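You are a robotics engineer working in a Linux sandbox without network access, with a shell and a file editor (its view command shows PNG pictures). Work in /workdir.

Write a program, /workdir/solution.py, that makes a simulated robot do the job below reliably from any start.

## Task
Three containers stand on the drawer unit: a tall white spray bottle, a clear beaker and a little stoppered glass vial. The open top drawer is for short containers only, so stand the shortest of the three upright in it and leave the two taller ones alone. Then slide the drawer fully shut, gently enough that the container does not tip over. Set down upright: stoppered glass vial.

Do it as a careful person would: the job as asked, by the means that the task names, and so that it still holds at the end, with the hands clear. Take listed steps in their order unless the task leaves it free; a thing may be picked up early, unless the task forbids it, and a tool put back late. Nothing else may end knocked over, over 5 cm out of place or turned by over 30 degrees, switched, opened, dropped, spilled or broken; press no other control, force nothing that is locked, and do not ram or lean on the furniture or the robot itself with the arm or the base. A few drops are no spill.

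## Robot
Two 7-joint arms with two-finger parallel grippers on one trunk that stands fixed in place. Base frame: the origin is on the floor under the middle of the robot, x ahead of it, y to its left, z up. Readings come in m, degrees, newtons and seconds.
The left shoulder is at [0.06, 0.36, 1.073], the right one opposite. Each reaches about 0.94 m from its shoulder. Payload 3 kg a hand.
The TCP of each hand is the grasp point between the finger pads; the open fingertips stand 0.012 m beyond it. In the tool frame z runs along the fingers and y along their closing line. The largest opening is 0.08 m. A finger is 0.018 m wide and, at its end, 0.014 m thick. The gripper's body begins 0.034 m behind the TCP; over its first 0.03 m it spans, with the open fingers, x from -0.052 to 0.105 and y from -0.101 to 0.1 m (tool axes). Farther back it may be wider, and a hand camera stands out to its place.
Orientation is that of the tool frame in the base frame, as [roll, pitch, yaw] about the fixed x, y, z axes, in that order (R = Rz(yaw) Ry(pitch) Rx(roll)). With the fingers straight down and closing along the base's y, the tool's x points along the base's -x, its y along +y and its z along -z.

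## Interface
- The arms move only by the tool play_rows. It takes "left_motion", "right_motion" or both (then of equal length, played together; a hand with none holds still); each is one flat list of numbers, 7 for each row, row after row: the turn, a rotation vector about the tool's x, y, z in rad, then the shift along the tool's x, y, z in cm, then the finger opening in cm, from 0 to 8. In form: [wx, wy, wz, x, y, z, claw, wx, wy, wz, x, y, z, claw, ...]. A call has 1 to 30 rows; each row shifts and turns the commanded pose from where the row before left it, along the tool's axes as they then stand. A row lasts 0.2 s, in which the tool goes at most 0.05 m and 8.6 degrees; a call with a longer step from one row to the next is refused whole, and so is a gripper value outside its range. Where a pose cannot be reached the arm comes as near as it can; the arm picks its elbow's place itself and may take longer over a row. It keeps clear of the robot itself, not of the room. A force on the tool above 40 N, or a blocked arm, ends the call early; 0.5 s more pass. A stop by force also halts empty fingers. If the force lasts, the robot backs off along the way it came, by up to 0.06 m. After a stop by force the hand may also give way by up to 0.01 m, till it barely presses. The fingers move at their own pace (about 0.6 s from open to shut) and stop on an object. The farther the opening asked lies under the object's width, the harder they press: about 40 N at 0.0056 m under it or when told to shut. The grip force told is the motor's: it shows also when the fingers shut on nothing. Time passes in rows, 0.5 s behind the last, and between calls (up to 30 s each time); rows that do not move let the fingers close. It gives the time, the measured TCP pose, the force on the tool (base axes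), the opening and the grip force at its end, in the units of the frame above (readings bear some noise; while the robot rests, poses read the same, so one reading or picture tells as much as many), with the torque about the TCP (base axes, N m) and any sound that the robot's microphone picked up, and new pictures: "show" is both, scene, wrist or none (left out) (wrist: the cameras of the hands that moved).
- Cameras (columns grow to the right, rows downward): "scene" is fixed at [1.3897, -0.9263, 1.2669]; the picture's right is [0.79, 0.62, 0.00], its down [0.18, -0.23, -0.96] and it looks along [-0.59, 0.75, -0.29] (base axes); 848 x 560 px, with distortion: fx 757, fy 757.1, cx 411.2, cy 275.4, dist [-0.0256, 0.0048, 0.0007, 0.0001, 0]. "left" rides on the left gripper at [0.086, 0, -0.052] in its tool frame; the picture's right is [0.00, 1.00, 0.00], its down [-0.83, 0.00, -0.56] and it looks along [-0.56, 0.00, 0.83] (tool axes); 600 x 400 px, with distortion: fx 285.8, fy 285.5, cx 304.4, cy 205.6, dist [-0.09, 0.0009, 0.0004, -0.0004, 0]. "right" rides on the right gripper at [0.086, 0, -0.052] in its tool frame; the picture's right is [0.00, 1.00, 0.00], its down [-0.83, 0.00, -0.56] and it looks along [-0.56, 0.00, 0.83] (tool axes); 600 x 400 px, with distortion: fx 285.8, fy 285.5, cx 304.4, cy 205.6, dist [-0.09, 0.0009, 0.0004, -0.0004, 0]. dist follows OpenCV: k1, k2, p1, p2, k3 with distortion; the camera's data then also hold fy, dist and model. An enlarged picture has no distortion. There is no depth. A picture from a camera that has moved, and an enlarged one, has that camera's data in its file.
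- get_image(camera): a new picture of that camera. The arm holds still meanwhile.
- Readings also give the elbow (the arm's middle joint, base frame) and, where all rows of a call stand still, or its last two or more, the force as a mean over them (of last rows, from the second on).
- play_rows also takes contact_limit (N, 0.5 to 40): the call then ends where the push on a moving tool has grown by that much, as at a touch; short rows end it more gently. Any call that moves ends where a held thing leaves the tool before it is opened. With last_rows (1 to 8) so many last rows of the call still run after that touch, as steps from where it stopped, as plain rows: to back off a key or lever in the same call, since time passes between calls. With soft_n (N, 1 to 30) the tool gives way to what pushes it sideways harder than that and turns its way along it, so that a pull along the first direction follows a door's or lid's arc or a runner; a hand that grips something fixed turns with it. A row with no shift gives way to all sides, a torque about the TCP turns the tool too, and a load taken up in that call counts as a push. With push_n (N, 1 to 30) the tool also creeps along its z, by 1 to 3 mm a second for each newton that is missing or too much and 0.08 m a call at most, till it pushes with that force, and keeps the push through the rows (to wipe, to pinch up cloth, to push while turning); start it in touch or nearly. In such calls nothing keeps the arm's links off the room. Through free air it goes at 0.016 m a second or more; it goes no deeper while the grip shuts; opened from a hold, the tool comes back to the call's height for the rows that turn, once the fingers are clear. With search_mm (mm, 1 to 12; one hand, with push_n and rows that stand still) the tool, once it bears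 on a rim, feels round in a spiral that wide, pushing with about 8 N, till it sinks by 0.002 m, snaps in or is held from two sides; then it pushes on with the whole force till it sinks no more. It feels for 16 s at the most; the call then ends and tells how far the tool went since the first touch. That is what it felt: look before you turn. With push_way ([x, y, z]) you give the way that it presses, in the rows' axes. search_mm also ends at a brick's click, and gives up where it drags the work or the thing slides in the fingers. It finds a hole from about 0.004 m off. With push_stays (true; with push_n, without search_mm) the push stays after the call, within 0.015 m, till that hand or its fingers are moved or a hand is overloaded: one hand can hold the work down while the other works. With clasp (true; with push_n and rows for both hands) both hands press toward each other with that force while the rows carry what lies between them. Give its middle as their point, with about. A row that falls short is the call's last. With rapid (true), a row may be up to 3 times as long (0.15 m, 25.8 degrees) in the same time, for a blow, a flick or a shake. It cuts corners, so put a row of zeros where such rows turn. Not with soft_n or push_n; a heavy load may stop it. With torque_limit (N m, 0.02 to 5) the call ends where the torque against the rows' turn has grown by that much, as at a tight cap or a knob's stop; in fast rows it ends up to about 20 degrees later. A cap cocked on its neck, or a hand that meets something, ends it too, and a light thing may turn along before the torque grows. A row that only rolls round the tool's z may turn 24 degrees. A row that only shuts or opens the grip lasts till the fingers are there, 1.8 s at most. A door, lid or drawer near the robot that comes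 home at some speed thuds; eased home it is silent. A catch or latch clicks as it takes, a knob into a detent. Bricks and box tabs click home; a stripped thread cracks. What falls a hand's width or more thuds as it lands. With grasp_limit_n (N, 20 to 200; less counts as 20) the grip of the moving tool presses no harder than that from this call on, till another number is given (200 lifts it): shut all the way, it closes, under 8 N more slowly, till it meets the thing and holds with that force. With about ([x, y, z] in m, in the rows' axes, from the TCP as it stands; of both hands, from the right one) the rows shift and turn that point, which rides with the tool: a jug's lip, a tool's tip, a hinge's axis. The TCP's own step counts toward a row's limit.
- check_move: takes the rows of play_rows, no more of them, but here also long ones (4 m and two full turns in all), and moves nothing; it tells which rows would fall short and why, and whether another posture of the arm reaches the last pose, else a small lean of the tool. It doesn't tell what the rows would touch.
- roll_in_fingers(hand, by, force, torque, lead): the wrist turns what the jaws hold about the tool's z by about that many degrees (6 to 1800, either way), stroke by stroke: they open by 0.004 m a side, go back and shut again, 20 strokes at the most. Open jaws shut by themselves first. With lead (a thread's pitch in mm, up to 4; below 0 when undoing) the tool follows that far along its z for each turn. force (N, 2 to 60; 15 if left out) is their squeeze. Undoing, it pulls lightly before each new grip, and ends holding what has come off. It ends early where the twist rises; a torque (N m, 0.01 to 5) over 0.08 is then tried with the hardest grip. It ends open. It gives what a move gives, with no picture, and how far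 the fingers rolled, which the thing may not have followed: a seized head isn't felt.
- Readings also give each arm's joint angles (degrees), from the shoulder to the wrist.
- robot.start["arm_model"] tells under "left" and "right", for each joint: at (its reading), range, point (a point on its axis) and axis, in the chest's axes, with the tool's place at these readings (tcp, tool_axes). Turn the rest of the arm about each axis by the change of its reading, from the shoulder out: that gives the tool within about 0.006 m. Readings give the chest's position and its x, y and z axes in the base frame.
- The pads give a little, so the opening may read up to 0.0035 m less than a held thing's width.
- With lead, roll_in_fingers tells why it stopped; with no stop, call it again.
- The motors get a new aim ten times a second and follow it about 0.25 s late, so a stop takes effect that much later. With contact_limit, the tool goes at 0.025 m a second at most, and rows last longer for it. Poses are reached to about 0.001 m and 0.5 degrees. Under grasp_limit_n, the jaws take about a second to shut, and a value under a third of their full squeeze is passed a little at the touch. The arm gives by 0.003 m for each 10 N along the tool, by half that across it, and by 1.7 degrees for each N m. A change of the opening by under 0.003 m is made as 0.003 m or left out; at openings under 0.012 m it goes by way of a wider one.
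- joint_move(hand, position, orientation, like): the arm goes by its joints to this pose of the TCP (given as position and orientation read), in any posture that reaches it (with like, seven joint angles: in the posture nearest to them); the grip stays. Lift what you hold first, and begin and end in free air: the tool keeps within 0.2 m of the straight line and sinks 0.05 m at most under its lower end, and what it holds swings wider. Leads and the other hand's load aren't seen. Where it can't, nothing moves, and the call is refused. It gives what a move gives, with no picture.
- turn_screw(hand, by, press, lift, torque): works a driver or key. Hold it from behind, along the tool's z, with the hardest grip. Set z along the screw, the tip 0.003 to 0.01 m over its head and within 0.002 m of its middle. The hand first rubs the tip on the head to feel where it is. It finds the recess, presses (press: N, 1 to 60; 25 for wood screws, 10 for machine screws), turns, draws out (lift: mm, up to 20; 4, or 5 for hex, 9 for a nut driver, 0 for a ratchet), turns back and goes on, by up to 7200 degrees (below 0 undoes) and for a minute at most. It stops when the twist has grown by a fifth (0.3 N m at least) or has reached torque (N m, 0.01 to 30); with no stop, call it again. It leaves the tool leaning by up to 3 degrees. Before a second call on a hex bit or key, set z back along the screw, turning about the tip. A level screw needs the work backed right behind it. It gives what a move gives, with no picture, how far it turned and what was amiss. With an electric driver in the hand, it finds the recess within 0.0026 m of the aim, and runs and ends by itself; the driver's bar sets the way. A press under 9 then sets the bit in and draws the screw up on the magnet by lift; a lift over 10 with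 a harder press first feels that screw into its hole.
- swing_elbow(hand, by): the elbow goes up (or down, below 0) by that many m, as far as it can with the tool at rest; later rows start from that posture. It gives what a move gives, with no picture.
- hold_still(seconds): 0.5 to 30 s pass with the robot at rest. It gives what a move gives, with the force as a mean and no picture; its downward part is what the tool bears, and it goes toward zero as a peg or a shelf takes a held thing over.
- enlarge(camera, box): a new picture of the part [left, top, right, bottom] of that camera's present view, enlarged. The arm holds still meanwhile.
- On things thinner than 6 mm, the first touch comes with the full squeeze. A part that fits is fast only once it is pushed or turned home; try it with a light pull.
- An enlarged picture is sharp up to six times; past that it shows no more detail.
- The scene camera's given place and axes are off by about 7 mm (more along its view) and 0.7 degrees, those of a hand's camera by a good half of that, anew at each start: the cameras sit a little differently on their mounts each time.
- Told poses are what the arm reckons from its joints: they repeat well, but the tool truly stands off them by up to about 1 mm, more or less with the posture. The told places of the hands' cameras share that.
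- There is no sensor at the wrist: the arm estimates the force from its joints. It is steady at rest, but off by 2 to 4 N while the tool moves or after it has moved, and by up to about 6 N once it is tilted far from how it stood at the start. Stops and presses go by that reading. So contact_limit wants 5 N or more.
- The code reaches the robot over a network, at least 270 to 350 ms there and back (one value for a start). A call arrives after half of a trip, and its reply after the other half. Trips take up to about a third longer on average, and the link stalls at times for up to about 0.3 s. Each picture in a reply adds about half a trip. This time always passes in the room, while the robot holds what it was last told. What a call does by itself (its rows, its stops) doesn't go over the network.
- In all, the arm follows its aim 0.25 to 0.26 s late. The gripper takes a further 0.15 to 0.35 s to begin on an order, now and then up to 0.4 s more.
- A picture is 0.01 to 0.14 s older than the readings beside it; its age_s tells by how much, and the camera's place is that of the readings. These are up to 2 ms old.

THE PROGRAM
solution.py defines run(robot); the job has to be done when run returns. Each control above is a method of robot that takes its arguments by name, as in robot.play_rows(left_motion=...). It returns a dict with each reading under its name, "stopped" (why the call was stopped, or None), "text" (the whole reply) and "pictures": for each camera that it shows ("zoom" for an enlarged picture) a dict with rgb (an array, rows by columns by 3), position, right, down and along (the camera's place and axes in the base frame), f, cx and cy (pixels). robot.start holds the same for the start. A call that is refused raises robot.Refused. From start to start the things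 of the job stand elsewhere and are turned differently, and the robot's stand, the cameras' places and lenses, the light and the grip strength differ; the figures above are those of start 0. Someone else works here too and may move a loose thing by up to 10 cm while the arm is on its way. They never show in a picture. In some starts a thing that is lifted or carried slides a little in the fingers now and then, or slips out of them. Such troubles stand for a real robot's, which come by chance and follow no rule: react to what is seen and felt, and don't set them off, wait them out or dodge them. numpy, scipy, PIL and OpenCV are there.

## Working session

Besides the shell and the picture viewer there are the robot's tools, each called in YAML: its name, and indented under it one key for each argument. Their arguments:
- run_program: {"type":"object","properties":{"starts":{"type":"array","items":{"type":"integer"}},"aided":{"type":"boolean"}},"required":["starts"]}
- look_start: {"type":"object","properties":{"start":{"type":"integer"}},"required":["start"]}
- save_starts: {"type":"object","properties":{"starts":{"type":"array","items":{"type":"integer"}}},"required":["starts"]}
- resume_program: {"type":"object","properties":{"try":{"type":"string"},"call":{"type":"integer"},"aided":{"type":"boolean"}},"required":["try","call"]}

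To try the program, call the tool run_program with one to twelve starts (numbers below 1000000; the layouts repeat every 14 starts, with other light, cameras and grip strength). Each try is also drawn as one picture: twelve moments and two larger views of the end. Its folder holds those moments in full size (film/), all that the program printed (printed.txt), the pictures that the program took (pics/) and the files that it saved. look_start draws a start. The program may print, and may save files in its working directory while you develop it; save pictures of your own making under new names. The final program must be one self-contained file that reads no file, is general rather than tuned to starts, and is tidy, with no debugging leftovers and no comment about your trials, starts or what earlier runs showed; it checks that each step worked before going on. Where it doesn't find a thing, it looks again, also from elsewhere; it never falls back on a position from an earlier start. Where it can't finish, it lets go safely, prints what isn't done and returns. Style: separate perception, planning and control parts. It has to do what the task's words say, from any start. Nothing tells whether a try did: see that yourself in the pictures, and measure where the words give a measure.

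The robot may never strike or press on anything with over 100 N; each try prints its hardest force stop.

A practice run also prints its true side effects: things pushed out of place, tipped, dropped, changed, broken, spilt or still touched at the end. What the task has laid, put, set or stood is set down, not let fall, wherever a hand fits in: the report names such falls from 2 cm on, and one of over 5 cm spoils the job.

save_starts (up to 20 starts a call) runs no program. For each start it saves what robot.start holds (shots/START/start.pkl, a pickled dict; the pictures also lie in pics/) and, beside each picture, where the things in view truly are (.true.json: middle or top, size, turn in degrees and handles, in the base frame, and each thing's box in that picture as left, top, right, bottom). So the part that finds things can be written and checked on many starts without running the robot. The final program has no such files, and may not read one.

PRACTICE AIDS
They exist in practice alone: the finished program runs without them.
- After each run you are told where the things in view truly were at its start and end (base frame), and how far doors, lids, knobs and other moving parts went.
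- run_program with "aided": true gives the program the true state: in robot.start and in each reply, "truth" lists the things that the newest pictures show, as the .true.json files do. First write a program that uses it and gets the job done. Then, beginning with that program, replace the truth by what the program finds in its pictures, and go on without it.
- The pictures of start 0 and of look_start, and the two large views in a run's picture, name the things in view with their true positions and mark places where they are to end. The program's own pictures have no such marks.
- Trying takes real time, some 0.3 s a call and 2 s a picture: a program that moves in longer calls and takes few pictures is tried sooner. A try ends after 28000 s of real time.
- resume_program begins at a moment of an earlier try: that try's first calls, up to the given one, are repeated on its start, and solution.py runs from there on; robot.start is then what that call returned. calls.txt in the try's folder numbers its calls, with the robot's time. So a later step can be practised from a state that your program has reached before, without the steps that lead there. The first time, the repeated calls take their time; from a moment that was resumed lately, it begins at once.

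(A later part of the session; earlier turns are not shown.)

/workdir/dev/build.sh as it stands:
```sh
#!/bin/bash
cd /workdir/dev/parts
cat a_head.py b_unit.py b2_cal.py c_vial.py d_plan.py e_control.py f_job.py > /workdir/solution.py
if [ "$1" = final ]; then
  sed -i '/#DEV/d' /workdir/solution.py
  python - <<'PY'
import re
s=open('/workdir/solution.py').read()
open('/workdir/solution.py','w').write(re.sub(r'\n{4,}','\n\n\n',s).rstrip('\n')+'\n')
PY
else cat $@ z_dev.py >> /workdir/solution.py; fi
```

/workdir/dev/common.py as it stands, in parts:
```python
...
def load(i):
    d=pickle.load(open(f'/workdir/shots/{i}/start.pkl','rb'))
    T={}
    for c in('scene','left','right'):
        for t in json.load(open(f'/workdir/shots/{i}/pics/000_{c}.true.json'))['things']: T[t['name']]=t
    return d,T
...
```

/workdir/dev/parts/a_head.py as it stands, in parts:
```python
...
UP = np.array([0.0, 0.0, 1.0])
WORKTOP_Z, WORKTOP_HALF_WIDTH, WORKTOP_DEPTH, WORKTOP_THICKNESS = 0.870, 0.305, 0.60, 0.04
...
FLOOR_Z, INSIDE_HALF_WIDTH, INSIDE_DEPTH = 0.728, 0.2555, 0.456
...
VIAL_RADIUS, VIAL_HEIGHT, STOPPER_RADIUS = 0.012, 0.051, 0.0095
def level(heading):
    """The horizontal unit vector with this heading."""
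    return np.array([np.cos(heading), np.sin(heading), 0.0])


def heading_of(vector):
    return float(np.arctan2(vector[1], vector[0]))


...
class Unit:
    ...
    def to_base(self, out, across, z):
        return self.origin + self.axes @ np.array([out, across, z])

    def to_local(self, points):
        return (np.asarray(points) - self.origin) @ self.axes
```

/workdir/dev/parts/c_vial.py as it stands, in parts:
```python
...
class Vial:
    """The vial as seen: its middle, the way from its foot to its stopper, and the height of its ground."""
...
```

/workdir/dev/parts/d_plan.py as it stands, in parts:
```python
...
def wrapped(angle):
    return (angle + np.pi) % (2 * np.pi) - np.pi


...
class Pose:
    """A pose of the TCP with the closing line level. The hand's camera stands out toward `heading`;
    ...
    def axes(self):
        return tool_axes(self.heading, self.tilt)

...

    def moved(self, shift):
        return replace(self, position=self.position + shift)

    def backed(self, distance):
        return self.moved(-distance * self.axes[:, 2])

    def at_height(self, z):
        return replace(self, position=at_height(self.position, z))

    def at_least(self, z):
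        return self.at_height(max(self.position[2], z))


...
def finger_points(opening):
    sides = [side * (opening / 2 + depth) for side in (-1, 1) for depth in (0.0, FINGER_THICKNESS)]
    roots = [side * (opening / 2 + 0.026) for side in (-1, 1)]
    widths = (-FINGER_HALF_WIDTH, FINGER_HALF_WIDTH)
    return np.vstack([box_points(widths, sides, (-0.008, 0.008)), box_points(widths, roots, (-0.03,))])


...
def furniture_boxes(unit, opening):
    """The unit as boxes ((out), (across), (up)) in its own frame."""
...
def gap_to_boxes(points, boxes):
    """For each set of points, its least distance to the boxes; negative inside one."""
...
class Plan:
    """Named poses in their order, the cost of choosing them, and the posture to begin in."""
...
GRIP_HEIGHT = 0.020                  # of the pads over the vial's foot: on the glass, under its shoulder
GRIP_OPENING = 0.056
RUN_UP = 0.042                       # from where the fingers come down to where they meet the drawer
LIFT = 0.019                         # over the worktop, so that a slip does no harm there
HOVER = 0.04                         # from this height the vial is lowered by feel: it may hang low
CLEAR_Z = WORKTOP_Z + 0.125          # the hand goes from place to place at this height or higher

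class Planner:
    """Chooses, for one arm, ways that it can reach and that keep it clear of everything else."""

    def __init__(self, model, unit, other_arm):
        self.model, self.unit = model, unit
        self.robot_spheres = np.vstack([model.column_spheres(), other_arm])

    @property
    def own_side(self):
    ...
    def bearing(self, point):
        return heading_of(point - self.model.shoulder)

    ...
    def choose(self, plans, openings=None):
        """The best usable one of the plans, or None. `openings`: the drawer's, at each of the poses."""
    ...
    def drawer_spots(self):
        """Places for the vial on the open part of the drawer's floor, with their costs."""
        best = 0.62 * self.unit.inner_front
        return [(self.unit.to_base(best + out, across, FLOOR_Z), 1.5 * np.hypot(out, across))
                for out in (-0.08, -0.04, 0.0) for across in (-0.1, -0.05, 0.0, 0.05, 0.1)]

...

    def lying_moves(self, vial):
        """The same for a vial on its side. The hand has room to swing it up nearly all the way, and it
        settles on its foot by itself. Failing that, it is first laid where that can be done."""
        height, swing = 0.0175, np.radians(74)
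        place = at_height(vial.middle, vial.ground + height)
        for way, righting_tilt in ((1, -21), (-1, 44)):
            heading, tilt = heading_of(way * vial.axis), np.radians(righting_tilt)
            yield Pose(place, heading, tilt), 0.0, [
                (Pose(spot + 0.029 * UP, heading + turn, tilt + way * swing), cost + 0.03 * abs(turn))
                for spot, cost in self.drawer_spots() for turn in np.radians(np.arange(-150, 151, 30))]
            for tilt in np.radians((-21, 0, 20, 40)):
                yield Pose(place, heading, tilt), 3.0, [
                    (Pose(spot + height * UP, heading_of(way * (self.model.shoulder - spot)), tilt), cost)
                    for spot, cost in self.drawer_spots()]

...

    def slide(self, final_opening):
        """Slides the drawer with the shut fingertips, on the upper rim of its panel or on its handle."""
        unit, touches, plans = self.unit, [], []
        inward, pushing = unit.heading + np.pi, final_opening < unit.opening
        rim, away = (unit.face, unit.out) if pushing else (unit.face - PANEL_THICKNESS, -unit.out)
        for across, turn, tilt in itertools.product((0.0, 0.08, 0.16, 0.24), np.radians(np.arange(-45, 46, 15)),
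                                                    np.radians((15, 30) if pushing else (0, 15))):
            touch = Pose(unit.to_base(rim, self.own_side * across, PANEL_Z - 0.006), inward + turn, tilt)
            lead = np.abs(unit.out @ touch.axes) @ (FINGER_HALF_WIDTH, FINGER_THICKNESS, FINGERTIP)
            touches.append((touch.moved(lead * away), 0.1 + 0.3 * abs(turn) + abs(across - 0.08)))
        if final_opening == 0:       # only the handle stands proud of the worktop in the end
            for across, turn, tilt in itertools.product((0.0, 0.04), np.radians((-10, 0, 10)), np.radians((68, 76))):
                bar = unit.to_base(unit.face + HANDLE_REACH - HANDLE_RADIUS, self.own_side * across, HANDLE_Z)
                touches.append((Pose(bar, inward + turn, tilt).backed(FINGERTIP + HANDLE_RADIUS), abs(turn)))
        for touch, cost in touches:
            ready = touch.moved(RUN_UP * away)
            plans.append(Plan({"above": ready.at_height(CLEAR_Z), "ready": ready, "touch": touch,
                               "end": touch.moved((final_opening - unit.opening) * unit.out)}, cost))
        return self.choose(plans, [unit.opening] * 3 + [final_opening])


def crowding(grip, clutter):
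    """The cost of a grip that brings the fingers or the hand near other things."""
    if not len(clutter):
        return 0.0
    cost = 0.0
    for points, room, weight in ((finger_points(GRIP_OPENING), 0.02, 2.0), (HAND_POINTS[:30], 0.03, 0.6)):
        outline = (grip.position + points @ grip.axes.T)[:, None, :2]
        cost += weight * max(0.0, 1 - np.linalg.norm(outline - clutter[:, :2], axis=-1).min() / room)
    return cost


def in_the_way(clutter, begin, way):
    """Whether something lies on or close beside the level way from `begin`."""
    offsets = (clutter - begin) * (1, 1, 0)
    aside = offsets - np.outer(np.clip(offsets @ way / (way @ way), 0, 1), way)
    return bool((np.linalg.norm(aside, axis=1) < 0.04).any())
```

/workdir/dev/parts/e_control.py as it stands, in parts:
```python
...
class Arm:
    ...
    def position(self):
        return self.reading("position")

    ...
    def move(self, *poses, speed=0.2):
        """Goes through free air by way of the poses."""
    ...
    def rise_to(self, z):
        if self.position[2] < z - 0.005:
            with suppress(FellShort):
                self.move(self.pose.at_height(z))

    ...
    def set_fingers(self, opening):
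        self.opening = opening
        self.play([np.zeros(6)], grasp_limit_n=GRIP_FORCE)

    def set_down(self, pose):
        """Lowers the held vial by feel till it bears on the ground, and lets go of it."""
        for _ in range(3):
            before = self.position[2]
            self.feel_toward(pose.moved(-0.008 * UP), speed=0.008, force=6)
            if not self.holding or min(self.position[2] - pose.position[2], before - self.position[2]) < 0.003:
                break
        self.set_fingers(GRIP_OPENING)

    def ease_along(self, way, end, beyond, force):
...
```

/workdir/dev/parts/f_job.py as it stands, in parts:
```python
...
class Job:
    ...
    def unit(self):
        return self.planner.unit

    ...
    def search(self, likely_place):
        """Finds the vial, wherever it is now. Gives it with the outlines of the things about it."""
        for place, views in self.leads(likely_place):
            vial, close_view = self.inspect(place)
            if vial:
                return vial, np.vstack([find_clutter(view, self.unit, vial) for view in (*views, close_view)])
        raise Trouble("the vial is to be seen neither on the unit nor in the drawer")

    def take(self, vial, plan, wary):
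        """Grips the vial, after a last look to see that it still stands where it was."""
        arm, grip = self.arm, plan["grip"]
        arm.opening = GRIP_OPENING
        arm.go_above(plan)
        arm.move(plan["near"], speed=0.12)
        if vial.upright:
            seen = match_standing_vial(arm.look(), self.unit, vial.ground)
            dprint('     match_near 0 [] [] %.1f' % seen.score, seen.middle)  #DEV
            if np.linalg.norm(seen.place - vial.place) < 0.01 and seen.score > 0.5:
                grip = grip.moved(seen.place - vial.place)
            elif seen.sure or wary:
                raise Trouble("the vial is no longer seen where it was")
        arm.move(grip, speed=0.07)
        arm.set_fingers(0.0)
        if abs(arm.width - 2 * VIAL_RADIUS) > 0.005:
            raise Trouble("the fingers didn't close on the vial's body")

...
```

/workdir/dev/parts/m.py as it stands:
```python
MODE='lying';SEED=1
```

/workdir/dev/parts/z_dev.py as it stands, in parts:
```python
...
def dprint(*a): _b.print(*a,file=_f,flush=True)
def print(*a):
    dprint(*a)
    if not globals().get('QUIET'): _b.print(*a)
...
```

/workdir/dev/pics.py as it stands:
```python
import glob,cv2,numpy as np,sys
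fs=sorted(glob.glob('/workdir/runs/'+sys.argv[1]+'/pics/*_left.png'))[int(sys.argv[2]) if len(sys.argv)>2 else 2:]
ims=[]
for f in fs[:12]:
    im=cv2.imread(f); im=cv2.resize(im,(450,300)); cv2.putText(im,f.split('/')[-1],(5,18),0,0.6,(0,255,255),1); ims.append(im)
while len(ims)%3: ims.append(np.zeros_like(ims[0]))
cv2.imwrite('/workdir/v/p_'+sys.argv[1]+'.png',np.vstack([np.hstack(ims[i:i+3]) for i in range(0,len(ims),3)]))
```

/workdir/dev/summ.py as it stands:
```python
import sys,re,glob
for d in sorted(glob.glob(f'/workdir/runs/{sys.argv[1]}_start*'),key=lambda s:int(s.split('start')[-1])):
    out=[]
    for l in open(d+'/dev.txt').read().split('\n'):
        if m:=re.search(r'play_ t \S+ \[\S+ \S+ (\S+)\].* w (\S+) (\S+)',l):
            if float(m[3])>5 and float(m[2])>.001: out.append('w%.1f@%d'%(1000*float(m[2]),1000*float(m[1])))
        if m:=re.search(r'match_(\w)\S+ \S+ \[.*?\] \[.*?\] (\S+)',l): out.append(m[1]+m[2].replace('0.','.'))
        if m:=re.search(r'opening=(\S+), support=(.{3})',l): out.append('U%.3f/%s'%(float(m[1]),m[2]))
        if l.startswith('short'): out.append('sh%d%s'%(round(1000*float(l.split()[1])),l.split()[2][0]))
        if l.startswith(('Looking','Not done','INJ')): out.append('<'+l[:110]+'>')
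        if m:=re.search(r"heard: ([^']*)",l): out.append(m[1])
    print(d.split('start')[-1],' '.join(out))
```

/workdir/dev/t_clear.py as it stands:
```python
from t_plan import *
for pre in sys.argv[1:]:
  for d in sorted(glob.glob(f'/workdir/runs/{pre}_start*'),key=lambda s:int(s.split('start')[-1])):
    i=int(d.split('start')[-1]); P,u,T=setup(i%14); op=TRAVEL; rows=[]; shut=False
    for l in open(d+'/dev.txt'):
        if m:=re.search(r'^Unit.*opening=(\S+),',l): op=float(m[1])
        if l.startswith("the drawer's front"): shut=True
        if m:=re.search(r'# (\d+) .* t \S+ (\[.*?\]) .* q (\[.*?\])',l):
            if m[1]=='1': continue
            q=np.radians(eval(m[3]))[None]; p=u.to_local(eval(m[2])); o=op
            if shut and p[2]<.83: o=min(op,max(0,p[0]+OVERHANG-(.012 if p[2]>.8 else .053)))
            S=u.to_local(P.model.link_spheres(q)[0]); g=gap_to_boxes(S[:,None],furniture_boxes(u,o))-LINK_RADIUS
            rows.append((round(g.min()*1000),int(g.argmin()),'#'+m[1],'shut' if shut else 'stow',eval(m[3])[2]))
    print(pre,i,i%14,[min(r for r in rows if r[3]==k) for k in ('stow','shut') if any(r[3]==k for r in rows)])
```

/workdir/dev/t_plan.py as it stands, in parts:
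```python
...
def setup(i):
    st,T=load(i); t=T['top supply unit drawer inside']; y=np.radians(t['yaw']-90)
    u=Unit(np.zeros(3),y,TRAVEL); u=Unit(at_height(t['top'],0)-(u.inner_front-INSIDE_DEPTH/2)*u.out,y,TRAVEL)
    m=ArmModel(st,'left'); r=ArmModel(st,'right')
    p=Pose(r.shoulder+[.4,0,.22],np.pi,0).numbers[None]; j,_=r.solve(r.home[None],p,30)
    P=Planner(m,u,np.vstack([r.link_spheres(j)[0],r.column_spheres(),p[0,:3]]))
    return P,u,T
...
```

```bash
cd /workdir/dev && cp -r parts parts_v1 && python - <<'EOF'
p='parts/d_plan.py'; s=open(p).read()
a=s.index('    def lying_moves(self, vial):'); b=s.index('    def slide(self, final_opening):')
s=s[:a]+'''    def righting_moves(self, vial):
        """The same for a vial on its side. The hand has room to swing it up nearly all the way, and it
        settles on its foot by itself."""
        place, swing = at_height(vial.middle, vial.ground + LYING_GRIP_HEIGHT), np.radians(74)
        for way, tilt in ((1, np.radians(-21)), (-1, np.radians(44))):
            heading = heading_of(way * vial.axis)
            yield Pose(place, heading, tilt), 0.0, [
                (Pose(spot + 0.029 * UP, heading + turn, tilt + way * swing), cost + 0.03 * abs(turn))
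                for spot, cost in self.drawer_spots() for turn in np.radians(np.arange(-150, 151, 30))]

    def fetching_moves(self, vial):
        """The same for a lying vial that can't be righted where it is. It is taken at any angle, across
        or end to end, and laid in the open, if possible with its stopper toward the arm."""
        for skew, tilt in itertools.product(np.radians(np.arange(0, 360, 18)), np.radians((-21, 0, 20, 36, 47))):
            held = np.pi / 2 * round(skew / (np.pi / 2))                    # the closing fingers square it up
            place = vial.place - 0.009 * max(np.cos(held), 0) * vial.axis + LYING_GRIP_HEIGHT * UP
            yield Pose(place, heading_of(vial.axis) + skew, tilt), 3 * abs(skew - held) + 2 * abs(np.sin(held)), [
                (Pose(spot + LYING_GRIP_HEIGHT * UP, self.bearing(spot) + np.pi + held + turn, tilt), cost + abs(turn))
                for spot, cost in self.drawer_spots()[1::2] for turn in np.radians(np.arange(-120, 181, 60))]

    def transfers(self, vial, clutter, moves):
        """Plans that take the vial, bring it to the worktop's brink and set it down in the drawer."""
        to_brink = max(-self.unit.to_local(vial.middle)[0] - 0.04, 0.0) * self.unit.out
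        lift = 0.045 if in_the_way(clutter, vial.middle, to_brink + 0.04 * self.unit.out) else LIFT
        fingers, boxes = finger_points(opening_for(vial)), furniture_boxes(self.unit, self.unit.opening)
        for grip, grip_cost, ends in moves:
            if gap_to_boxes(self.unit.to_local([grip.to_base(fingers)]), boxes)[0] < 0.005:
                continue
            near, lifted = grip.backed(0.055).moved(0.01 * UP), grip.moved(lift * UP)
            poses = {"above": near.at_height(CLEAR_Z), "near": near, "grip": grip,
                     "lifted": lifted, "brink": lifted.moved(to_brink)}
            grip_cost += crowding(grip, fingers, clutter) + 0.5 * crowding(poses["brink"], fingers, clutter)
            for down, cost in ends:
                over = down.moved(HOVER * UP).at_least(lifted.position[2])
                yield Plan({**poses, "over": over, "down": down}, grip_cost + cost)

    def transfer(self, vial, clutter):
        for moves in [self.standing_moves] if vial.upright else [self.righting_moves, self.fetching_moves]:
            plan = self.choose(list(self.transfers(vial, clutter, moves(vial))))
            if plan:
                return plan
        return None

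'''+s[b:]
s=s.replace('''def crowding(grip, clutter):''','''def crowding(grip, fingers, clutter):''')
s=s.replace('''((finger_points(GRIP_OPENING), 0.02, 2.0),''','''((fingers, 0.02, 2.0),''')
s=s.replace('''outline = (grip.position + points @ grip.axes.T)[:, None, :2]''','''outline = grip.to_base(points)[:, None, :2]''')
s=s.replace('''    def moved(self, shift):''','''    def to_base(self, points):
        return self.position + points @ self.axes.T

    def moved(self, shift):''')
s=s.replace('''GRIP_OPENING = 0.056
''','''LYING_GRIP_HEIGHT = 0.0175           # over the ground, which the fingertips just clear
GRIP_OPENING, FULL_OPENING = 0.056, 0.08
''')
s=s.replace('''class Planner:''','''def opening_for(vial):
    return GRIP_OPENING if vial.upright else FULL_OPENING


class Planner:''')
open(p,'w').write(s)
p='parts/e_control.py'; s=open(p).read()
assert '        self.set_fingers(GRIP_OPENING)\n' in s
s=s.replace('        self.set_fingers(GRIP_OPENING)\n','        self.set_fingers(GRIP_OPENING if self.width < 0.03 else FULL_OPENING)\n')
open(p,'w').write(s)
p='parts/f_job.py'; s=open(p).read()
s=s.replace('        arm.opening = GRIP_OPENING\n','        arm.opening = opening_for(vial)\n')
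s=s.replace('''        if abs(arm.width - 2 * VIAL_RADIUS) > 0.005:
''','''        widest = 2 * VIAL_RADIUS if vial.upright else VIAL_HEIGHT
        if not 2 * VIAL_RADIUS - 0.005 < arm.width < widest + 0.005:
''')
open(p,'w').write(s)
EOF
cat > t_lie.py <<'EOF'
from t_plan import *
def chain(P,v):
    N=np.zeros((0,3)); s=''
    for k in range(4):
        p=P.transfer(v,N)
        if p is None: return s+'-'
        if abs(p['down'].tilt-p['grip'].tilt)>1: return s+'R'
        skew=wrapped(p['grip'].heading-heading_of(v.axis)); held=np.pi/2*round(skew/(np.pi/2))
        s+=('e' if abs(np.sin(held))>.5 else 'a')+str(round(abs(np.degrees(skew-held))/18))
        v=Vial(at_height(p['down'].position,FLOOR_Z+.012),level(p['down'].heading-held),FLOOR_Z,1)
    return s+'!'
def cov(i):
    P,u,T=setup(i); c=np.array(T['stoppered vial']['centre']); rng=np.random.default_rng(i); t=time.time()
    s=[]
    for h in np.radians(np.arange(0,360,24)):
        a=level(P.bearing(c)+h); s.append(chain(P,Vial(at_height(c+.024*a,WORKTOP_Z+.012),a,WORKTOP_Z,1)))
    t=(time.time()-t)/15
    d=[]
    for k in range(16):
        a=level(rng.uniform(0,6.283)); q=(rng.uniform(.03,.35),rng.uniform(-.22,.22)); r=chain(P,Vial(u.to_base(*q,FLOOR_Z+.012),a,FLOOR_Z,1)); d.append(r+('(%.2f,%.2f)'%q if r[-1]!='R' else ''))
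    return '%2d r%.3f %s %.1fs\n      drawer %s'%(i,np.linalg.norm((c-P.model.shoulder)[:2]),' '.join(s),t,' '.join(d))
if __name__=='__main__': print('\n'.join(mp.Pool().map(cov,[int(x) for x in sys.argv[1:]],1)))
EOF
time OMP_NUM_THREADS=1 python t_lie.py 3 0 7 9
```

```text
 3 r0.897 a1R a0R a1R e1R e0R e0R a2R a0R R R a2R e0R e0R e2a0R a2R 3.9s
      drawer -(0.11,0.13) R -(0.08,0.10) a0R R a0R e1R a0R a0R -(0.04,0.09) e2R a0R R R a0R e0R
 0 r0.880 a1R a0R a1R a2R e0R e0R a1R R R R a1R a2R e0R a2R a2R 3.4s
      drawer e0R -(0.29,0.18) a0R R -(0.04,0.10) R a0R a0R -(0.15,0.22) a0R R R -(0.31,0.19) R R a1R
 7 r0.773 a0R a0R a0R a0R R R R R R R R R a0R a0R a0R 5.9s
      drawer a2R e1R -(0.29,0.13) R R -(0.35,0.13) a0R e0R R a0R e2R R -(0.03,0.15) -(0.12,0.17) a2R a2R
 9 r0.579 R R R R R R R R R R R R R R a0R 2.4s
      drawer R e0a0R -(0.32,-0.21) a0R -(0.30,0.21) R R -(0.35,0.21) a1R a2R R a2R a1R R -(0.06,0.19) R
real	4m15.690s
user	7m36.491s
sys	0m25.771s
```

```bash
cd /workdir/dev && cat > parts/x_top.py <<'EOF'

# practice only: push the vial over first
_Job=Job
class Job(_Job):
    def locate_unit(self):
        super().locate_unit()
        rng=np.random.default_rng(int(self.robot.start['left_position'][0]*1e4)+SEED)
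        arm=self.arm
        vial,cl=self.search(None); b=self.planner.bearing(vial.middle)
        h=np.radians(rng.choice([-1,1])*rng.uniform(15,115)); d=level(b+h)
        c=Pose(at_height(vial.middle,WORKTOP_Z+.052)-.005*level(b),b,np.radians(48))
        arm.opening=0.; arm.move(c.moved(-.035*d).at_height(CLEAR_Z)); arm.move(c.moved(-.035*d))
        with suppress(FellShort): arm.move(c.moved(.008*d),speed=.04)
        arm.rise_to(CLEAR_Z)
        dprint('INJ stopper toward',round(np.degrees(h)))
    def take(self,vial,plan,wary):
        if not vial.upright: dprint('INJ skew',round(np.degrees(wrapped(plan['grip'].heading-heading_of(vial.axis)))),'tilt',round(np.degrees(plan['grip'].tilt)),round(np.degrees(plan['down'].tilt)))
        super().take(vial,plan,wary)
EOF
./build.sh
```

```text
(no output)
```

run_program:
  starts: [70003]
  aided: true

```text
start 70003: the program ran to its end; ended at 119 s after 42 calls; force stops 0; side effects: none; picture: runs/019_start70003/film.png
truly, at the start (base frame, m): stoppered vial middle [0.95, 0.252, 0.894], turned -135.0 degrees; top supply unit drawer inside top [0.75, 0.043, 0.728], turned -45.0 degrees; top supply unit drawer middle [0.705, -0.002, 0.744], slid to 0.445 (shut 0.0, open 0.445)
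truly, at the end (base frame, m): stoppered vial middle [1.075, 0.291, 0.752], turned -144.0 degrees; top supply unit drawer middle [1.02, 0.313, 0.744], slid to -0.0 (shut 0.0, open 0.445); cleanroom sponge middle [1.059, 0.183, 0.883]; inspection lamp button middle [0.499, -0.685, 1.177], slid to -0.0 (shut 0.0, open 0.004); rubber stopper middle [1.075, 0.291, 0.775], turned -144.0 degrees; waste beaker middle [1.15, 0.267, 0.917], turned -135.0 degrees
truly, parts that move: top supply unit drawer slides from 0 (shut) to 445 (open) mm: 445 at the start, -0 to 445 on the way, -0 at the end; second supply unit drawer slides from 0 (shut) to 445 (open) mm: 0 at the start, 0 to 0 on the way, 0 at the end; third supply unit drawer slides from 0 (shut) to 445 (open) mm: 0 at the start, 0 to 0 on the way, 0 at the end; inspection lamp button slides from 0 (shut) to 4 (open) mm: -0 at the start, -0 to -0 on the way, -0 at the end
Done: the vial stands in the drawer, and the drawer is shut.
```

```bash
cd /workdir/dev && python summ.py 019; python t_clear.py 019; python pics.py 019_start70003 5; ./build.sh m.py x_top.py
```

```text
70003 U0.447/9.1 U0.445/9.1 s1.8 s2.5 n3.6 w23.3@890 w23.3@909 w23.3@909 w21.8@787 w21.8@748 s3.1 sh1F U0.289/9.1 s2.3 click sh0T
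019 70003 3 [(55, 5, '#19', 'stow', 1), (63, 9, '#27', 'shut', -29)]
```

save_starts:
  starts: [70003]

```text
shots/70003: start.pkl, pics/000_scene.true.json, pics/000_right.true.json, pics/000_left.true.json
```

```bash
cd /workdir/dev && python - <<'EOF'
import pickle,numpy as np,json
d=pickle.load(open('/workdir/shots/70003/start.pkl','rb'))
keep={k:v for k,v in d.items() if k in('arm_model','chest position','chest axes','left_orientation','right_orientation')}
open('parts/x_res.py','w').write('''
ORIG=%s
_AM=ArmModel
class ArmModel(_AM):
    def __init__(s,start,side): super().__init__(ORIG,side)
_Job0=Job
class Job(_Job0):
    def __init__(s,robot):
        st=dict(robot.play_rows(left_motion=[0,0,0,0,0,0,8.])); st['pictures']={c:robot.get_image(camera=c)['pictures'][c] for c in('scene','left','right')}
        robot.start=st; super().__init__(robot)
    def take(self,vial,plan,wary):
        if not vial.upright: dprint('INJ skew',round(np.degrees(wrapped(plan['grip'].heading-heading_of(vial.axis)))),'tilt',round(np.degrees(plan['grip'].tilt)),round(np.degrees(plan['down'].tilt)))
        super().take(vial,plan,wary)
'''%json.dumps(keep,default=lambda a:a.tolist()))
EOF
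./build.sh x_res.py
```

```text
(no output)
```

resume_program:
  try: "018_start70003"
  call: 20
  aided: true

```text
start 70003: the program crashed; ended at 46 s after 0 calls; force stops 0; side effects: sample vial tipped; picture: runs/021_start70003/film.png
truly, at the start (base frame, m): stoppered vial middle [0.95, 0.252, 0.894], turned -135.0 degrees; top supply unit drawer inside top [0.75, 0.043, 0.728], turned -45.0 degrees; top supply unit drawer middle [0.705, -0.002, 0.744], slid to 0.445 (shut 0.0, open 0.445)
truly, at the end (base frame, m): stoppered vial middle [0.971, 0.256, 0.881], turned -76.0 degrees; top supply unit drawer inside top [0.75, 0.043, 0.728], turned -45.0 degrees; top supply unit drawer middle [0.705, -0.002, 0.744], slid to 0.445 (shut 0.0, open 0.445); rubber stopper middle [0.993, 0.255, 0.88], turned -76.0 degrees; cleanroom sponge middle [1.059, 0.183, 0.883]; waste beaker middle [1.15, 0.267, 0.917], turned -135.0 degrees; inspection lamp button middle [0.499, -0.685, 1.177], slid to -0.0 (shut 0.0, open 0.004); funnel middle [1.14, 0.469, 0.932], turned -115.0 degrees; alcohol spray bottle middle [1.279, 0.332, 0.982], turned -135.0 degrees; second supply unit drawer middle [1.02, 0.313, 0.609], slid to 0.0 (shut 0.0, open 0.445)
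truly, parts that move: top supply unit drawer slides from 0 (shut) to 445 (open) mm: 445 at the start, 445 to 445 on the way, 445 at the end; second supply unit drawer slides from 0 (shut) to 445 (open) mm: 0 at the start, 0 to 0 on the way, 0 at the end; third supply unit drawer slides from 0 (shut) to 445 (open) mm: 0 at the start, 0 to 0 on the way, 0 at the end; inspection lamp button slides from 0 (shut) to 4 (open) mm: -0 at the start, -0 to -0 on the way, -0 at the end
ntation": [180.0, -0.1, -179.9], "chest position": [0.0001, 0.0001, 1.0729], "chest axes": [[1.0, 0.0002, 0.0], [-0.0002, 1.0, 0.0], [0.0, 0.0, 1.0]], "arm_model": {"left": {"at": [4.64, -27.86, 6.23, 137.82, 3.17, 69.96, 9.1], "range": [[-164.0, 164.0], [-99.0, 99.0], [-164.0, 164.0], [6.0, 174.0], [-164.0, 164.0], [-33.0, 179.0], [-209.0, 119.0]], "point": [[0.06, 0.36, 0.0], [0.06, 0.36, 0.0], [-0.0872, 0.3719, 0.2794], [-0.0157, 0.3572, 0.3177], [0.3677, 0.2913, 0.2633], [0.3677, 0.2913, 0.2633], [0.4545, 0.2773, 0.1563]], "axis": [[0.0, 0.0, -1.0], [0.0809, 0.9967, 0.0], [0.4658, -0.0378, -0.8841], [0.176, 0.9831, 0.0507], [-0.9275, 0.1484, 0.3431], [0.1575, 0.9875, -0.0013], [0.0007, 0.0012, 1.0]], "slides": [false, false, false, false, false, false, false], "tcp": [0.4545, 0.2772, 0.0563], "tool_axes": [[-1.0, -0.0006, 0.0007], [-0.0006, 1.0, -0.0012], [-0.0007, -0.0012, -1.0]]}, "right": {"at": [10.34, 4.14, 5.16, 98.35, -0.4, 77.64, 15.47], "range": [[-164.0, 164.0], [-99.0, 99.0], [-164.0, 164.0], [6.0, 174.0], [-164.0, 164.0], [-33.0, 179.0], [-209.0, 119.0]], "point": [[0.06, -0.36, 0.0], [0.06, -0.36, 0.0], [0.0824, -0.3559, 0.3152], [0.1617, -0.3339, 0.3092], [0.5402, -0.229, 0.3069], [0.5402, -0.229, 0.3069], [0.6248, -0.2054, 0.1997]], "axis": [[0.0, 0.0, 1.0], [-0.1795, 0.9838, 0.0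], [0.071, 0.013, 0.9974], [-0.2671, 0.9636, 0.0065], [0.9406, 0.2622, -0.2159], [-0.2686, 0.9633, -0.0003], [-0.0017, -0.0008, -1.0]], "slides": [false, false, false, false, false, false, false], "tcp": [0.6246, -0.2055, 0.0997], "tool_axes": [[-1.0, -0.0019, 0.0017], [-0.0019, 1.0, -0.0008], [-0.0017, -0.0008, -1.0]]}}}
                                                                                                                                                                                                                                                                                                                                                                                                                                                                                                                                                                                                                                                                                                                                                                                                                    ^^^^^
NameError: name 'false' is not defined. Did you mean: 'False'?
```

```bash
cd /workdir/dev && ls ../runs | tail -2; python summ.py 020; ./build.sh m.py x_top.py
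```

```text
019_start70003
021_start70003
```

```bash
cd /workdir/dev && sed -i 's/false/False/g' parts/x_res.py && ./build.sh x_res.py && cd .. && python -c "import solution"; rm -f dev.txt
```

```text
(no output)
```

resume_program:
  try: "018_start70003"
  call: 20
  aided: true

```text
start 70003: the program ran to its end; ended at 221 s after 65 calls; force stops 0; side effects: none; picture: runs/022_start70003/film.png
truly, at the start (base frame, m): stoppered vial middle [0.95, 0.252, 0.894], turned -135.0 degrees; top supply unit drawer inside top [0.75, 0.043, 0.728], turned -45.0 degrees; top supply unit drawer middle [0.705, -0.002, 0.744], slid to 0.445 (shut 0.0, open 0.445)
truly, at the end (base frame, m): stoppered vial middle [1.091, 0.323, 0.752], turned -147.0 degrees; top supply unit drawer middle [1.02, 0.313, 0.744], slid to -0.0 (shut 0.0, open 0.445); cleanroom sponge middle [1.059, 0.183, 0.883]; inspection lamp button middle [0.499, -0.685, 1.177], slid to -0.0 (shut 0.0, open 0.004); waste beaker middle [1.15, 0.267, 0.917], turned -135.0 degrees; rubber stopper middle [1.091, 0.323, 0.775], turned -147.0 degrees
truly, parts that move: top supply unit drawer slides from 0 (shut) to 445 (open) mm: 445 at the start, -0 to 445 on the way, -0 at the end; inspection lamp button slides from 0 (shut) to 4 (open) mm: -0 at the start, -0 to -0 on the way, -0 at the end; second supply unit drawer slides from 0 (shut) to 445 (open) mm: 0 at the start, 0 to 0 on the way, 0 at the end; third supply unit drawer slides from 0 (shut) to 445 (open) mm: 0 at the start, 0 to 0 on the way, 0 at the end
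Done: the vial stands in the drawer, and the drawer is shut.
```

```bash
cd /workdir/dev && R=$(ls ../runs | tail -1 | cut -c1-3); python summ.py $R; python t_clear.py $R; ./build.sh m.py x_top.py
```

```text
70003 U0.435/6.7 U0.443/7.9 l.8 l1.3 <INJ skew 18 tilt 47 47> w22.4@887 w22.4@905 w22.4@906 w22.4@784 w22.4@752 w22.4@752 l1.3 <INJ skew 0 tilt -21 53> w21.5@745 w21.5@764 w20.5@764 w19.8@797 w19.4@769 w19.4@769 s3.1 sh1F U0.321/7.9 s2.7 click sh0T
022 70003 3 [(14, 5, '#21', 'stow', -52), (67, 9, '#51', 'shut', 3)]
```

run_program:
  starts: [2002,2005,2007,2012,2014,2019,2033,2016,2047,2021]
  aided: true

```text
start 2002: the program ran to its end; ended at 141 s after 54 calls; force stops 0; side effects: none; picture: runs/023_start2002/film.png
truly, at the start (base frame, m): stoppered vial middle [0.935, 0.267, 0.894], turned -135.0 degrees; top supply unit drawer inside top [0.75, 0.043, 0.728], turned -45.0 degrees; top supply unit drawer middle [0.705, -0.002, 0.744], slid to 0.445 (shut 0.0, open 0.445)
truly, at the end (base frame, m): stoppered vial middle [1.076, 0.293, 0.752], turned -141.0 degrees; top supply unit drawer middle [1.02, 0.313, 0.744], slid to -0.0 (shut 0.0, open 0.445); cleanroom sponge middle [1.059, 0.183, 0.883]; inspection lamp button middle [0.499, -0.685, 1.177], slid to -0.0 (shut 0.0, open 0.004); waste beaker middle [1.135, 0.282, 0.917], turned -135.0 degrees; rubber stopper middle [1.076, 0.293, 0.775], turned -141.0 degrees
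truly, parts that move: top supply unit drawer slides from 0 (shut) to 445 (open) mm: 445 at the start, 0 to 445 on the way, -0 at the end; second supply unit drawer slides from 0 (shut) to 445 (open) mm: 0 at the start, 0 to 0 on the way, 0 at the end; third supply unit drawer slides from 0 (shut) to 445 (open) mm: 0 at the start, 0 to 0 on the way, 0 at the end; inspection lamp button slides from 0 (shut) to 4 (open) mm: -0 at the start, -0 to -0 on the way, -0 at the end
Done: the vial stands in the drawer, and the drawer is shut.

start 2005: the program ran to its end; ended at 285 s after 99 calls; force stops 0; side effects: none; picture: runs/023_start2005/film.png
truly, at the start (base frame, m): stoppered vial middle [0.95, 0.252, 0.894], turned -135.0 degrees; top supply unit drawer inside top [0.75, 0.043, 0.728], turned -45.0 degrees; top supply unit drawer middle [0.705, -0.002, 0.744], slid to 0.445 (shut 0.0, open 0.445)
truly, at the end (base frame, m): stoppered vial middle [1.009, 0.306, 0.752], turned -160.0 degrees; top supply unit drawer middle [1.02, 0.313, 0.744], slid to -0.0 (shut 0.0, open 0.445); cleanroom sponge middle [1.059, 0.183, 0.883]; inspection lamp button middle [0.499, -0.685, 1.177], slid to -0.0 (shut 0.0, open 0.004); rubber stopper middle [1.009, 0.306, 0.775], turned -160.0 degrees; waste beaker middle [1.15, 0.267, 0.917], turned -135.0 degrees
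truly, parts that move: top supply unit drawer slides from 0 (shut) to 445 (open) mm: 445 at the start, -0 to 445 on the way, -0 at the end; second supply unit drawer slides from 0 (shut) to 445 (open) mm: 0 at the start, 0 to 0 on the way, 0 at the end; alcohol spray bottle trigger turns from 0 (shut) to 20 (open) degrees: -0 at the start, -0 to -0 on the way, -0 at the end; third supply unit drawer slides from 0 (shut) to 445 (open) mm: 0 at the start, 0 to 0 on the way, 0 at the end; inspection lamp button slides from 0 (shut) to 4 (open) mm: -0 at the start, -0 to -0 on the way, -0 at the end
Done: the vial stands in the drawer, and the drawer is shut.

start 2007: the program ran to its end; ended at 206 s after 73 calls; force stops 0; side effects: none; picture: runs/023_start2007/film.png
truly, at the start (base frame, m): stoppered vial middle [0.935, 0.267, 0.894], turned -135.0 degrees; top supply unit drawer inside top [0.75, 0.043, 0.728], turned -45.0 degrees; top supply unit drawer middle [0.705, -0.002, 0.744], slid to 0.445 (shut 0.0, open 0.445); rubber stopper middle [0.935, 0.267, 0.916], turned -135.0 degrees
truly, at the end (base frame, m): stoppered vial middle [1.009, 0.304, 0.752], turned 113.0 degrees; top supply unit drawer middle [1.02, 0.313, 0.744], slid to -0.0 (shut 0.0, open 0.445); cleanroom sponge middle [1.059, 0.183, 0.883]; inspection lamp button middle [0.499, -0.685, 1.177], slid to -0.0 (shut 0.0, open 0.004); rubber stopper middle [1.009, 0.304, 0.775], turned 113.0 degrees; waste beaker middle [1.135, 0.282, 0.917], turned -135.0 degrees
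truly, parts that move: top supply unit drawer slides from 0 (shut) to 445 (open) mm: 445 at the start, -0 to 445 on the way, -0 at the end; second supply unit drawer slides from 0 (shut) to 445 (open) mm: 0 at the start, 0 to 0 on the way, 0 at the end; alcohol spray bottle trigger turns from 0 (shut) to 20 (open) degrees: -0 at the start, -0 to -0 on the way, -0 at the end; third supply unit drawer slides from 0 (shut) to 445 (open) mm: 0 at the start, 0 to 0 on the way, 0 at the end; inspection lamp button slides from 0 (shut) to 4 (open) mm: -0 at the start, -0 to -0 on the way, -0 at the end
Done: the vial stands in the drawer, and the drawer is shut.

start 2012: the program ran to its end; ended at 205 s after 69 calls; force stops 0; side effects: none; picture: runs/023_start2012/film.png
truly, at the start (base frame, m): stoppered vial middle [0.915, 0.349, 0.894], turned -135.0 degrees; top supply unit drawer inside top [0.75, 0.043, 0.728], turned -45.0 degrees; top supply unit drawer middle [0.705, -0.002, 0.744], slid to 0.445 (shut 0.0, open 0.445); rubber stopper middle [0.915, 0.349, 0.916], turned -135.0 degrees
truly, at the end (base frame, m): stoppered vial middle [1.01, 0.304, 0.752], turned 146.0 degrees; top supply unit drawer middle [1.02, 0.313, 0.744], slid to -0.0 (shut 0.0, open 0.445); cleanroom sponge middle [1.059, 0.183, 0.883]; inspection lamp button middle [0.499, -0.685, 1.177], slid to -0.0 (shut 0.0, open 0.004); rubber stopper middle [1.01, 0.304, 0.775], turned 146.0 degrees; waste beaker middle [1.114, 0.365, 0.917], turned -135.0 degrees
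truly, parts that move: top supply unit drawer slides from 0 (shut) to 445 (open) mm: 445 at the start, 0 to 445 on the way, -0 at the end; second supply unit drawer slides from 0 (shut) to 445 (open) mm: 0 at the start, 0 to 0 on the way, 0 at the end; third supply unit drawer slides from 0 (shut) to 445 (open) mm: 0 at the start, 0 to 0 on the way, 0 at the end; inspection lamp button slides from 0 (shut) to 4 (open) mm: -0 at the start, -0 to -0 on the way, -0 at the end
Done: the vial stands in the drawer, and the drawer is shut.

start 2014: the program ran to its end; ended at 144 s after 53 calls; force stops 0; side effects: none; picture: runs/023_start2014/film.png
truly, at the start (base frame, m): stoppered vial middle [0.933, 0.27, 0.894], turned -135.0 degrees; top supply unit drawer inside top [0.75, 0.043, 0.728], turned -45.0 degrees; top supply unit drawer middle [0.705, -0.002, 0.744], slid to 0.445 (shut 0.0, open 0.445)
truly, at the end (base frame, m): stoppered vial middle [1.1, 0.321, 0.752], turned -151.0 degrees; top supply unit drawer middle [1.02, 0.313, 0.744], slid to -0.0 (shut 0.0, open 0.445); cleanroom sponge middle [1.059, 0.183, 0.883]; inspection lamp button middle [0.499, -0.685, 1.177], slid to -0.0 (shut 0.0, open 0.004); waste beaker middle [1.132, 0.285, 0.917], turned -135.0 degrees; rubber stopper middle [1.1, 0.321, 0.775], turned -151.0 degrees
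truly, parts that move: top supply unit drawer slides from 0 (shut) to 445 (open) mm: 445 at the start, -0 to 445 on the way, -0 at the end; second supply unit drawer slides from 0 (shut) to 445 (open) mm: 0 at the start, 0 to 0 on the way, 0 at the end; third supply unit drawer slides from 0 (shut) to 445 (open) mm: 0 at the start, 0 to 0 on the way, 0 at the end; inspection lamp button slides from 0 (shut) to 4 (open) mm: -0 at the start, -0 to -0 on the way, -0 at the end
Done: the vial stands in the drawer, and the drawer is shut.

start 2019: the program ran to its end; ended at 139 s after 54 calls; force stops 0; side effects: none; picture: runs/023_start2019/film.png
truly, at the start (base frame, m): stoppered vial middle [0.95, 0.252, 0.894], turned -135.0 degrees; top supply unit drawer inside top [0.75, 0.043, 0.728], turned -45.0 degrees; top supply unit drawer middle [0.705, -0.002, 0.744], slid to 0.445 (shut 0.0, open 0.445)
truly, at the end (base frame, m): stoppered vial middle [1.07, 0.294, 0.752], turned -147.0 degrees; top supply unit drawer middle [1.02, 0.313, 0.744], slid to -0.0 (shut 0.0, open 0.445); cleanroom sponge middle [1.059, 0.183, 0.883]; inspection lamp button middle [0.499, -0.685, 1.177], slid to -0.0 (shut 0.0, open 0.004); rubber stopper middle [1.07, 0.294, 0.775], turned -147.0 degrees; waste beaker middle [1.15, 0.267, 0.917], turned -135.0 degrees
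truly, parts that move: top supply unit drawer slides from 0 (shut) to 445 (open) mm: 445 at the start, -0 to 445 on the way, -0 at the end; second supply unit drawer slides from 0 (shut) to 445 (open) mm: 0 at the start, 0 to 0 on the way, 0 at the end; inspection lamp button slides from 0 (shut) to 4 (open) mm: -0 at the start, -0 to -0 on the way, -0 at the end
Done: the vial stands in the drawer, and the drawer is shut.

start 2033: the program ran to its end; ended at 245 s after 82 calls; force stops 0; side effects: none; picture: runs/023_start2033/film.png
truly, at the start (base frame, m): stoppered vial middle [0.95, 0.252, 0.894], turned -135.0 degrees; top supply unit drawer inside top [0.75, 0.043, 0.728], turned -45.0 degrees; top supply unit drawer middle [0.705, -0.002, 0.744], slid to 0.445 (shut 0.0, open 0.445)
truly, at the end (base frame, m): stoppered vial middle [1.008, 0.306, 0.752], turned 121.0 degrees; top supply unit drawer middle [1.02, 0.313, 0.744], slid to -0.0 (shut 0.0, open 0.445); cleanroom sponge middle [1.059, 0.183, 0.883]; inspection lamp button middle [0.499, -0.685, 1.177], slid to -0.0 (shut 0.0, open 0.004); rubber stopper middle [1.008, 0.306, 0.775], turned 121.0 degrees; waste beaker middle [1.15, 0.267, 0.917], turned -135.0 degrees
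truly, parts that move: top supply unit drawer slides from 0 (shut) to 445 (open) mm: 445 at the start, 0 to 445 on the way, -0 at the end; second supply unit drawer slides from 0 (shut) to 445 (open) mm: 0 at the start, 0 to 0 on the way, 0 at the end; third supply unit drawer slides from 0 (shut) to 445 (open) mm: 0 at the start, 0 to 0 on the way, 0 at the end; inspection lamp button slides from 0 (shut) to 4 (open) mm: -0 at the start, -0 to -0 on the way, -0 at the end
Done: the vial stands in the drawer, and the drawer is shut.

start 2016: the program ran to its end; ended at 238 s after 80 calls; force stops 0; side effects: none; picture: runs/023_start2016/film.png
truly, at the start (base frame, m): stoppered vial middle [0.935, 0.267, 0.894], turned -135.0 degrees; top supply unit drawer inside top [0.75, 0.043, 0.728], turned -45.0 degrees; top supply unit drawer middle [0.705, -0.002, 0.744], slid to 0.445 (shut 0.0, open 0.445); rubber stopper middle [0.935, 0.267, 0.916], turned -135.0 degrees
truly, at the end (base frame, m): stoppered vial middle [1.01, 0.309, 0.752], turned 62.0 degrees; top supply unit drawer middle [1.02, 0.313, 0.744], slid to -0.0 (shut 0.0, open 0.445); cleanroom sponge middle [1.059, 0.183, 0.883]; inspection lamp button middle [0.499, -0.685, 1.177], slid to -0.0 (shut 0.0, open 0.004); rubber stopper middle [1.01, 0.309, 0.775], turned 62.0 degrees; waste beaker middle [1.135, 0.282, 0.917], turned -135.0 degrees
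truly, parts that move: top supply unit drawer slides from 0 (shut) to 445 (open) mm: 445 at the start, 0 to 445 on the way, -0 at the end; alcohol spray bottle trigger turns from 0 (shut) to 20 (open) degrees: -0 at the start, -0 to -0 on the way, -0 at the end; inspection lamp button slides from 0 (shut) to 4 (open) mm: -0 at the start, -0 to -0 on the way, -0 at the end
Done: the vial stands in the drawer, and the drawer is shut.

start 2047: the program ran to its end; ended at 251 s after 89 calls; force stops 0; side effects: none; picture: runs/023_start2047/film.png
truly, at the start (base frame, m): stoppered vial middle [0.95, 0.252, 0.894], turned -135.0 degrees; top supply unit drawer inside top [0.75, 0.043, 0.728], turned -45.0 degrees; top supply unit drawer middle [0.705, -0.002, 0.744], slid to 0.445 (shut 0.0, open 0.445)
truly, at the end (base frame, m): stoppered vial middle [1.1, 0.32, 0.752], turned -145.0 degrees; top supply unit drawer middle [1.02, 0.313, 0.744], slid to -0.0 (shut 0.0, open 0.445); cleanroom sponge middle [1.059, 0.183, 0.883]; inspection lamp button middle [0.499, -0.685, 1.177], slid to -0.0 (shut 0.0, open 0.004); waste beaker middle [1.15, 0.267, 0.917], turned -135.0 degrees; rubber stopper middle [1.1, 0.32, 0.775], turned -145.0 degrees
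truly, parts that move: top supply unit drawer slides from 0 (shut) to 445 (open) mm: 445 at the start, -0 to 445 on the way, -0 at the end; second supply unit drawer slides from 0 (shut) to 445 (open) mm: 0 at the start, 0 to 0 on the way, 0 at the end; alcohol spray bottle trigger turns from 0 (shut) to 20 (open) degrees: -0 at the start, -0 to -0 on the way, -0 at the end; third supply unit drawer slides from 0 (shut) to 445 (open) mm: 0 at the start, 0 to 0 on the way, 0 at the end; inspection lamp button slides from 0 (shut) to 4 (open) mm: -0 at the start, -0 to -0 on the way, -0 at the end
Looking again: stopped in row 14 (left hand): the arm was blocked; the commanded pose is now the measured one.
Done: the vial stands in the drawer, and the drawer is shut.

start 2021: the program ran to its end; ended at 139 s after 54 calls; force stops 0; side effects: none; picture: runs/023_start2021/film.png
truly, at the start (base frame, m): stoppered vial middle [0.936, 0.267, 0.894], turned -135.0 degrees; top supply unit drawer inside top [0.75, 0.043, 0.728], turned -45.0 degrees; top supply unit drawer middle [0.705, -0.002, 0.744], slid to 0.445 (shut 0.0, open 0.445)
truly, at the end (base frame, m): stoppered vial middle [1.073, 0.294, 0.752], turned -142.0 degrees; top supply unit drawer middle [1.02, 0.313, 0.744], slid to -0.0 (shut 0.0, open 0.445); cleanroom sponge middle [1.059, 0.183, 0.883]; inspection lamp button middle [0.499, -0.685, 1.177], slid to -0.0 (shut 0.0, open 0.004); waste beaker middle [1.135, 0.282, 0.917], turned -135.0 degrees; rubber stopper middle [1.073, 0.294, 0.775], turned -142.0 degrees
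truly, parts that move: top supply unit drawer slides from 0 (shut) to 445 (open) mm: 445 at the start, -0 to 445 on the way, -0 at the end; second supply unit drawer slides from 0 (shut) to 445 (open) mm: 0 at the start, 0 to 0 on the way, 0 at the end; third supply unit drawer slides from 0 (shut) to 445 (open) mm: 0 at the start, 0 to 0 on the way, 0 at the end; inspection lamp button slides from 0 (shut) to 4 (open) mm: -0 at the start, -0 to -0 on the way, -0 at the end
Done: the vial stands in the drawer, and the drawer is shut.
```

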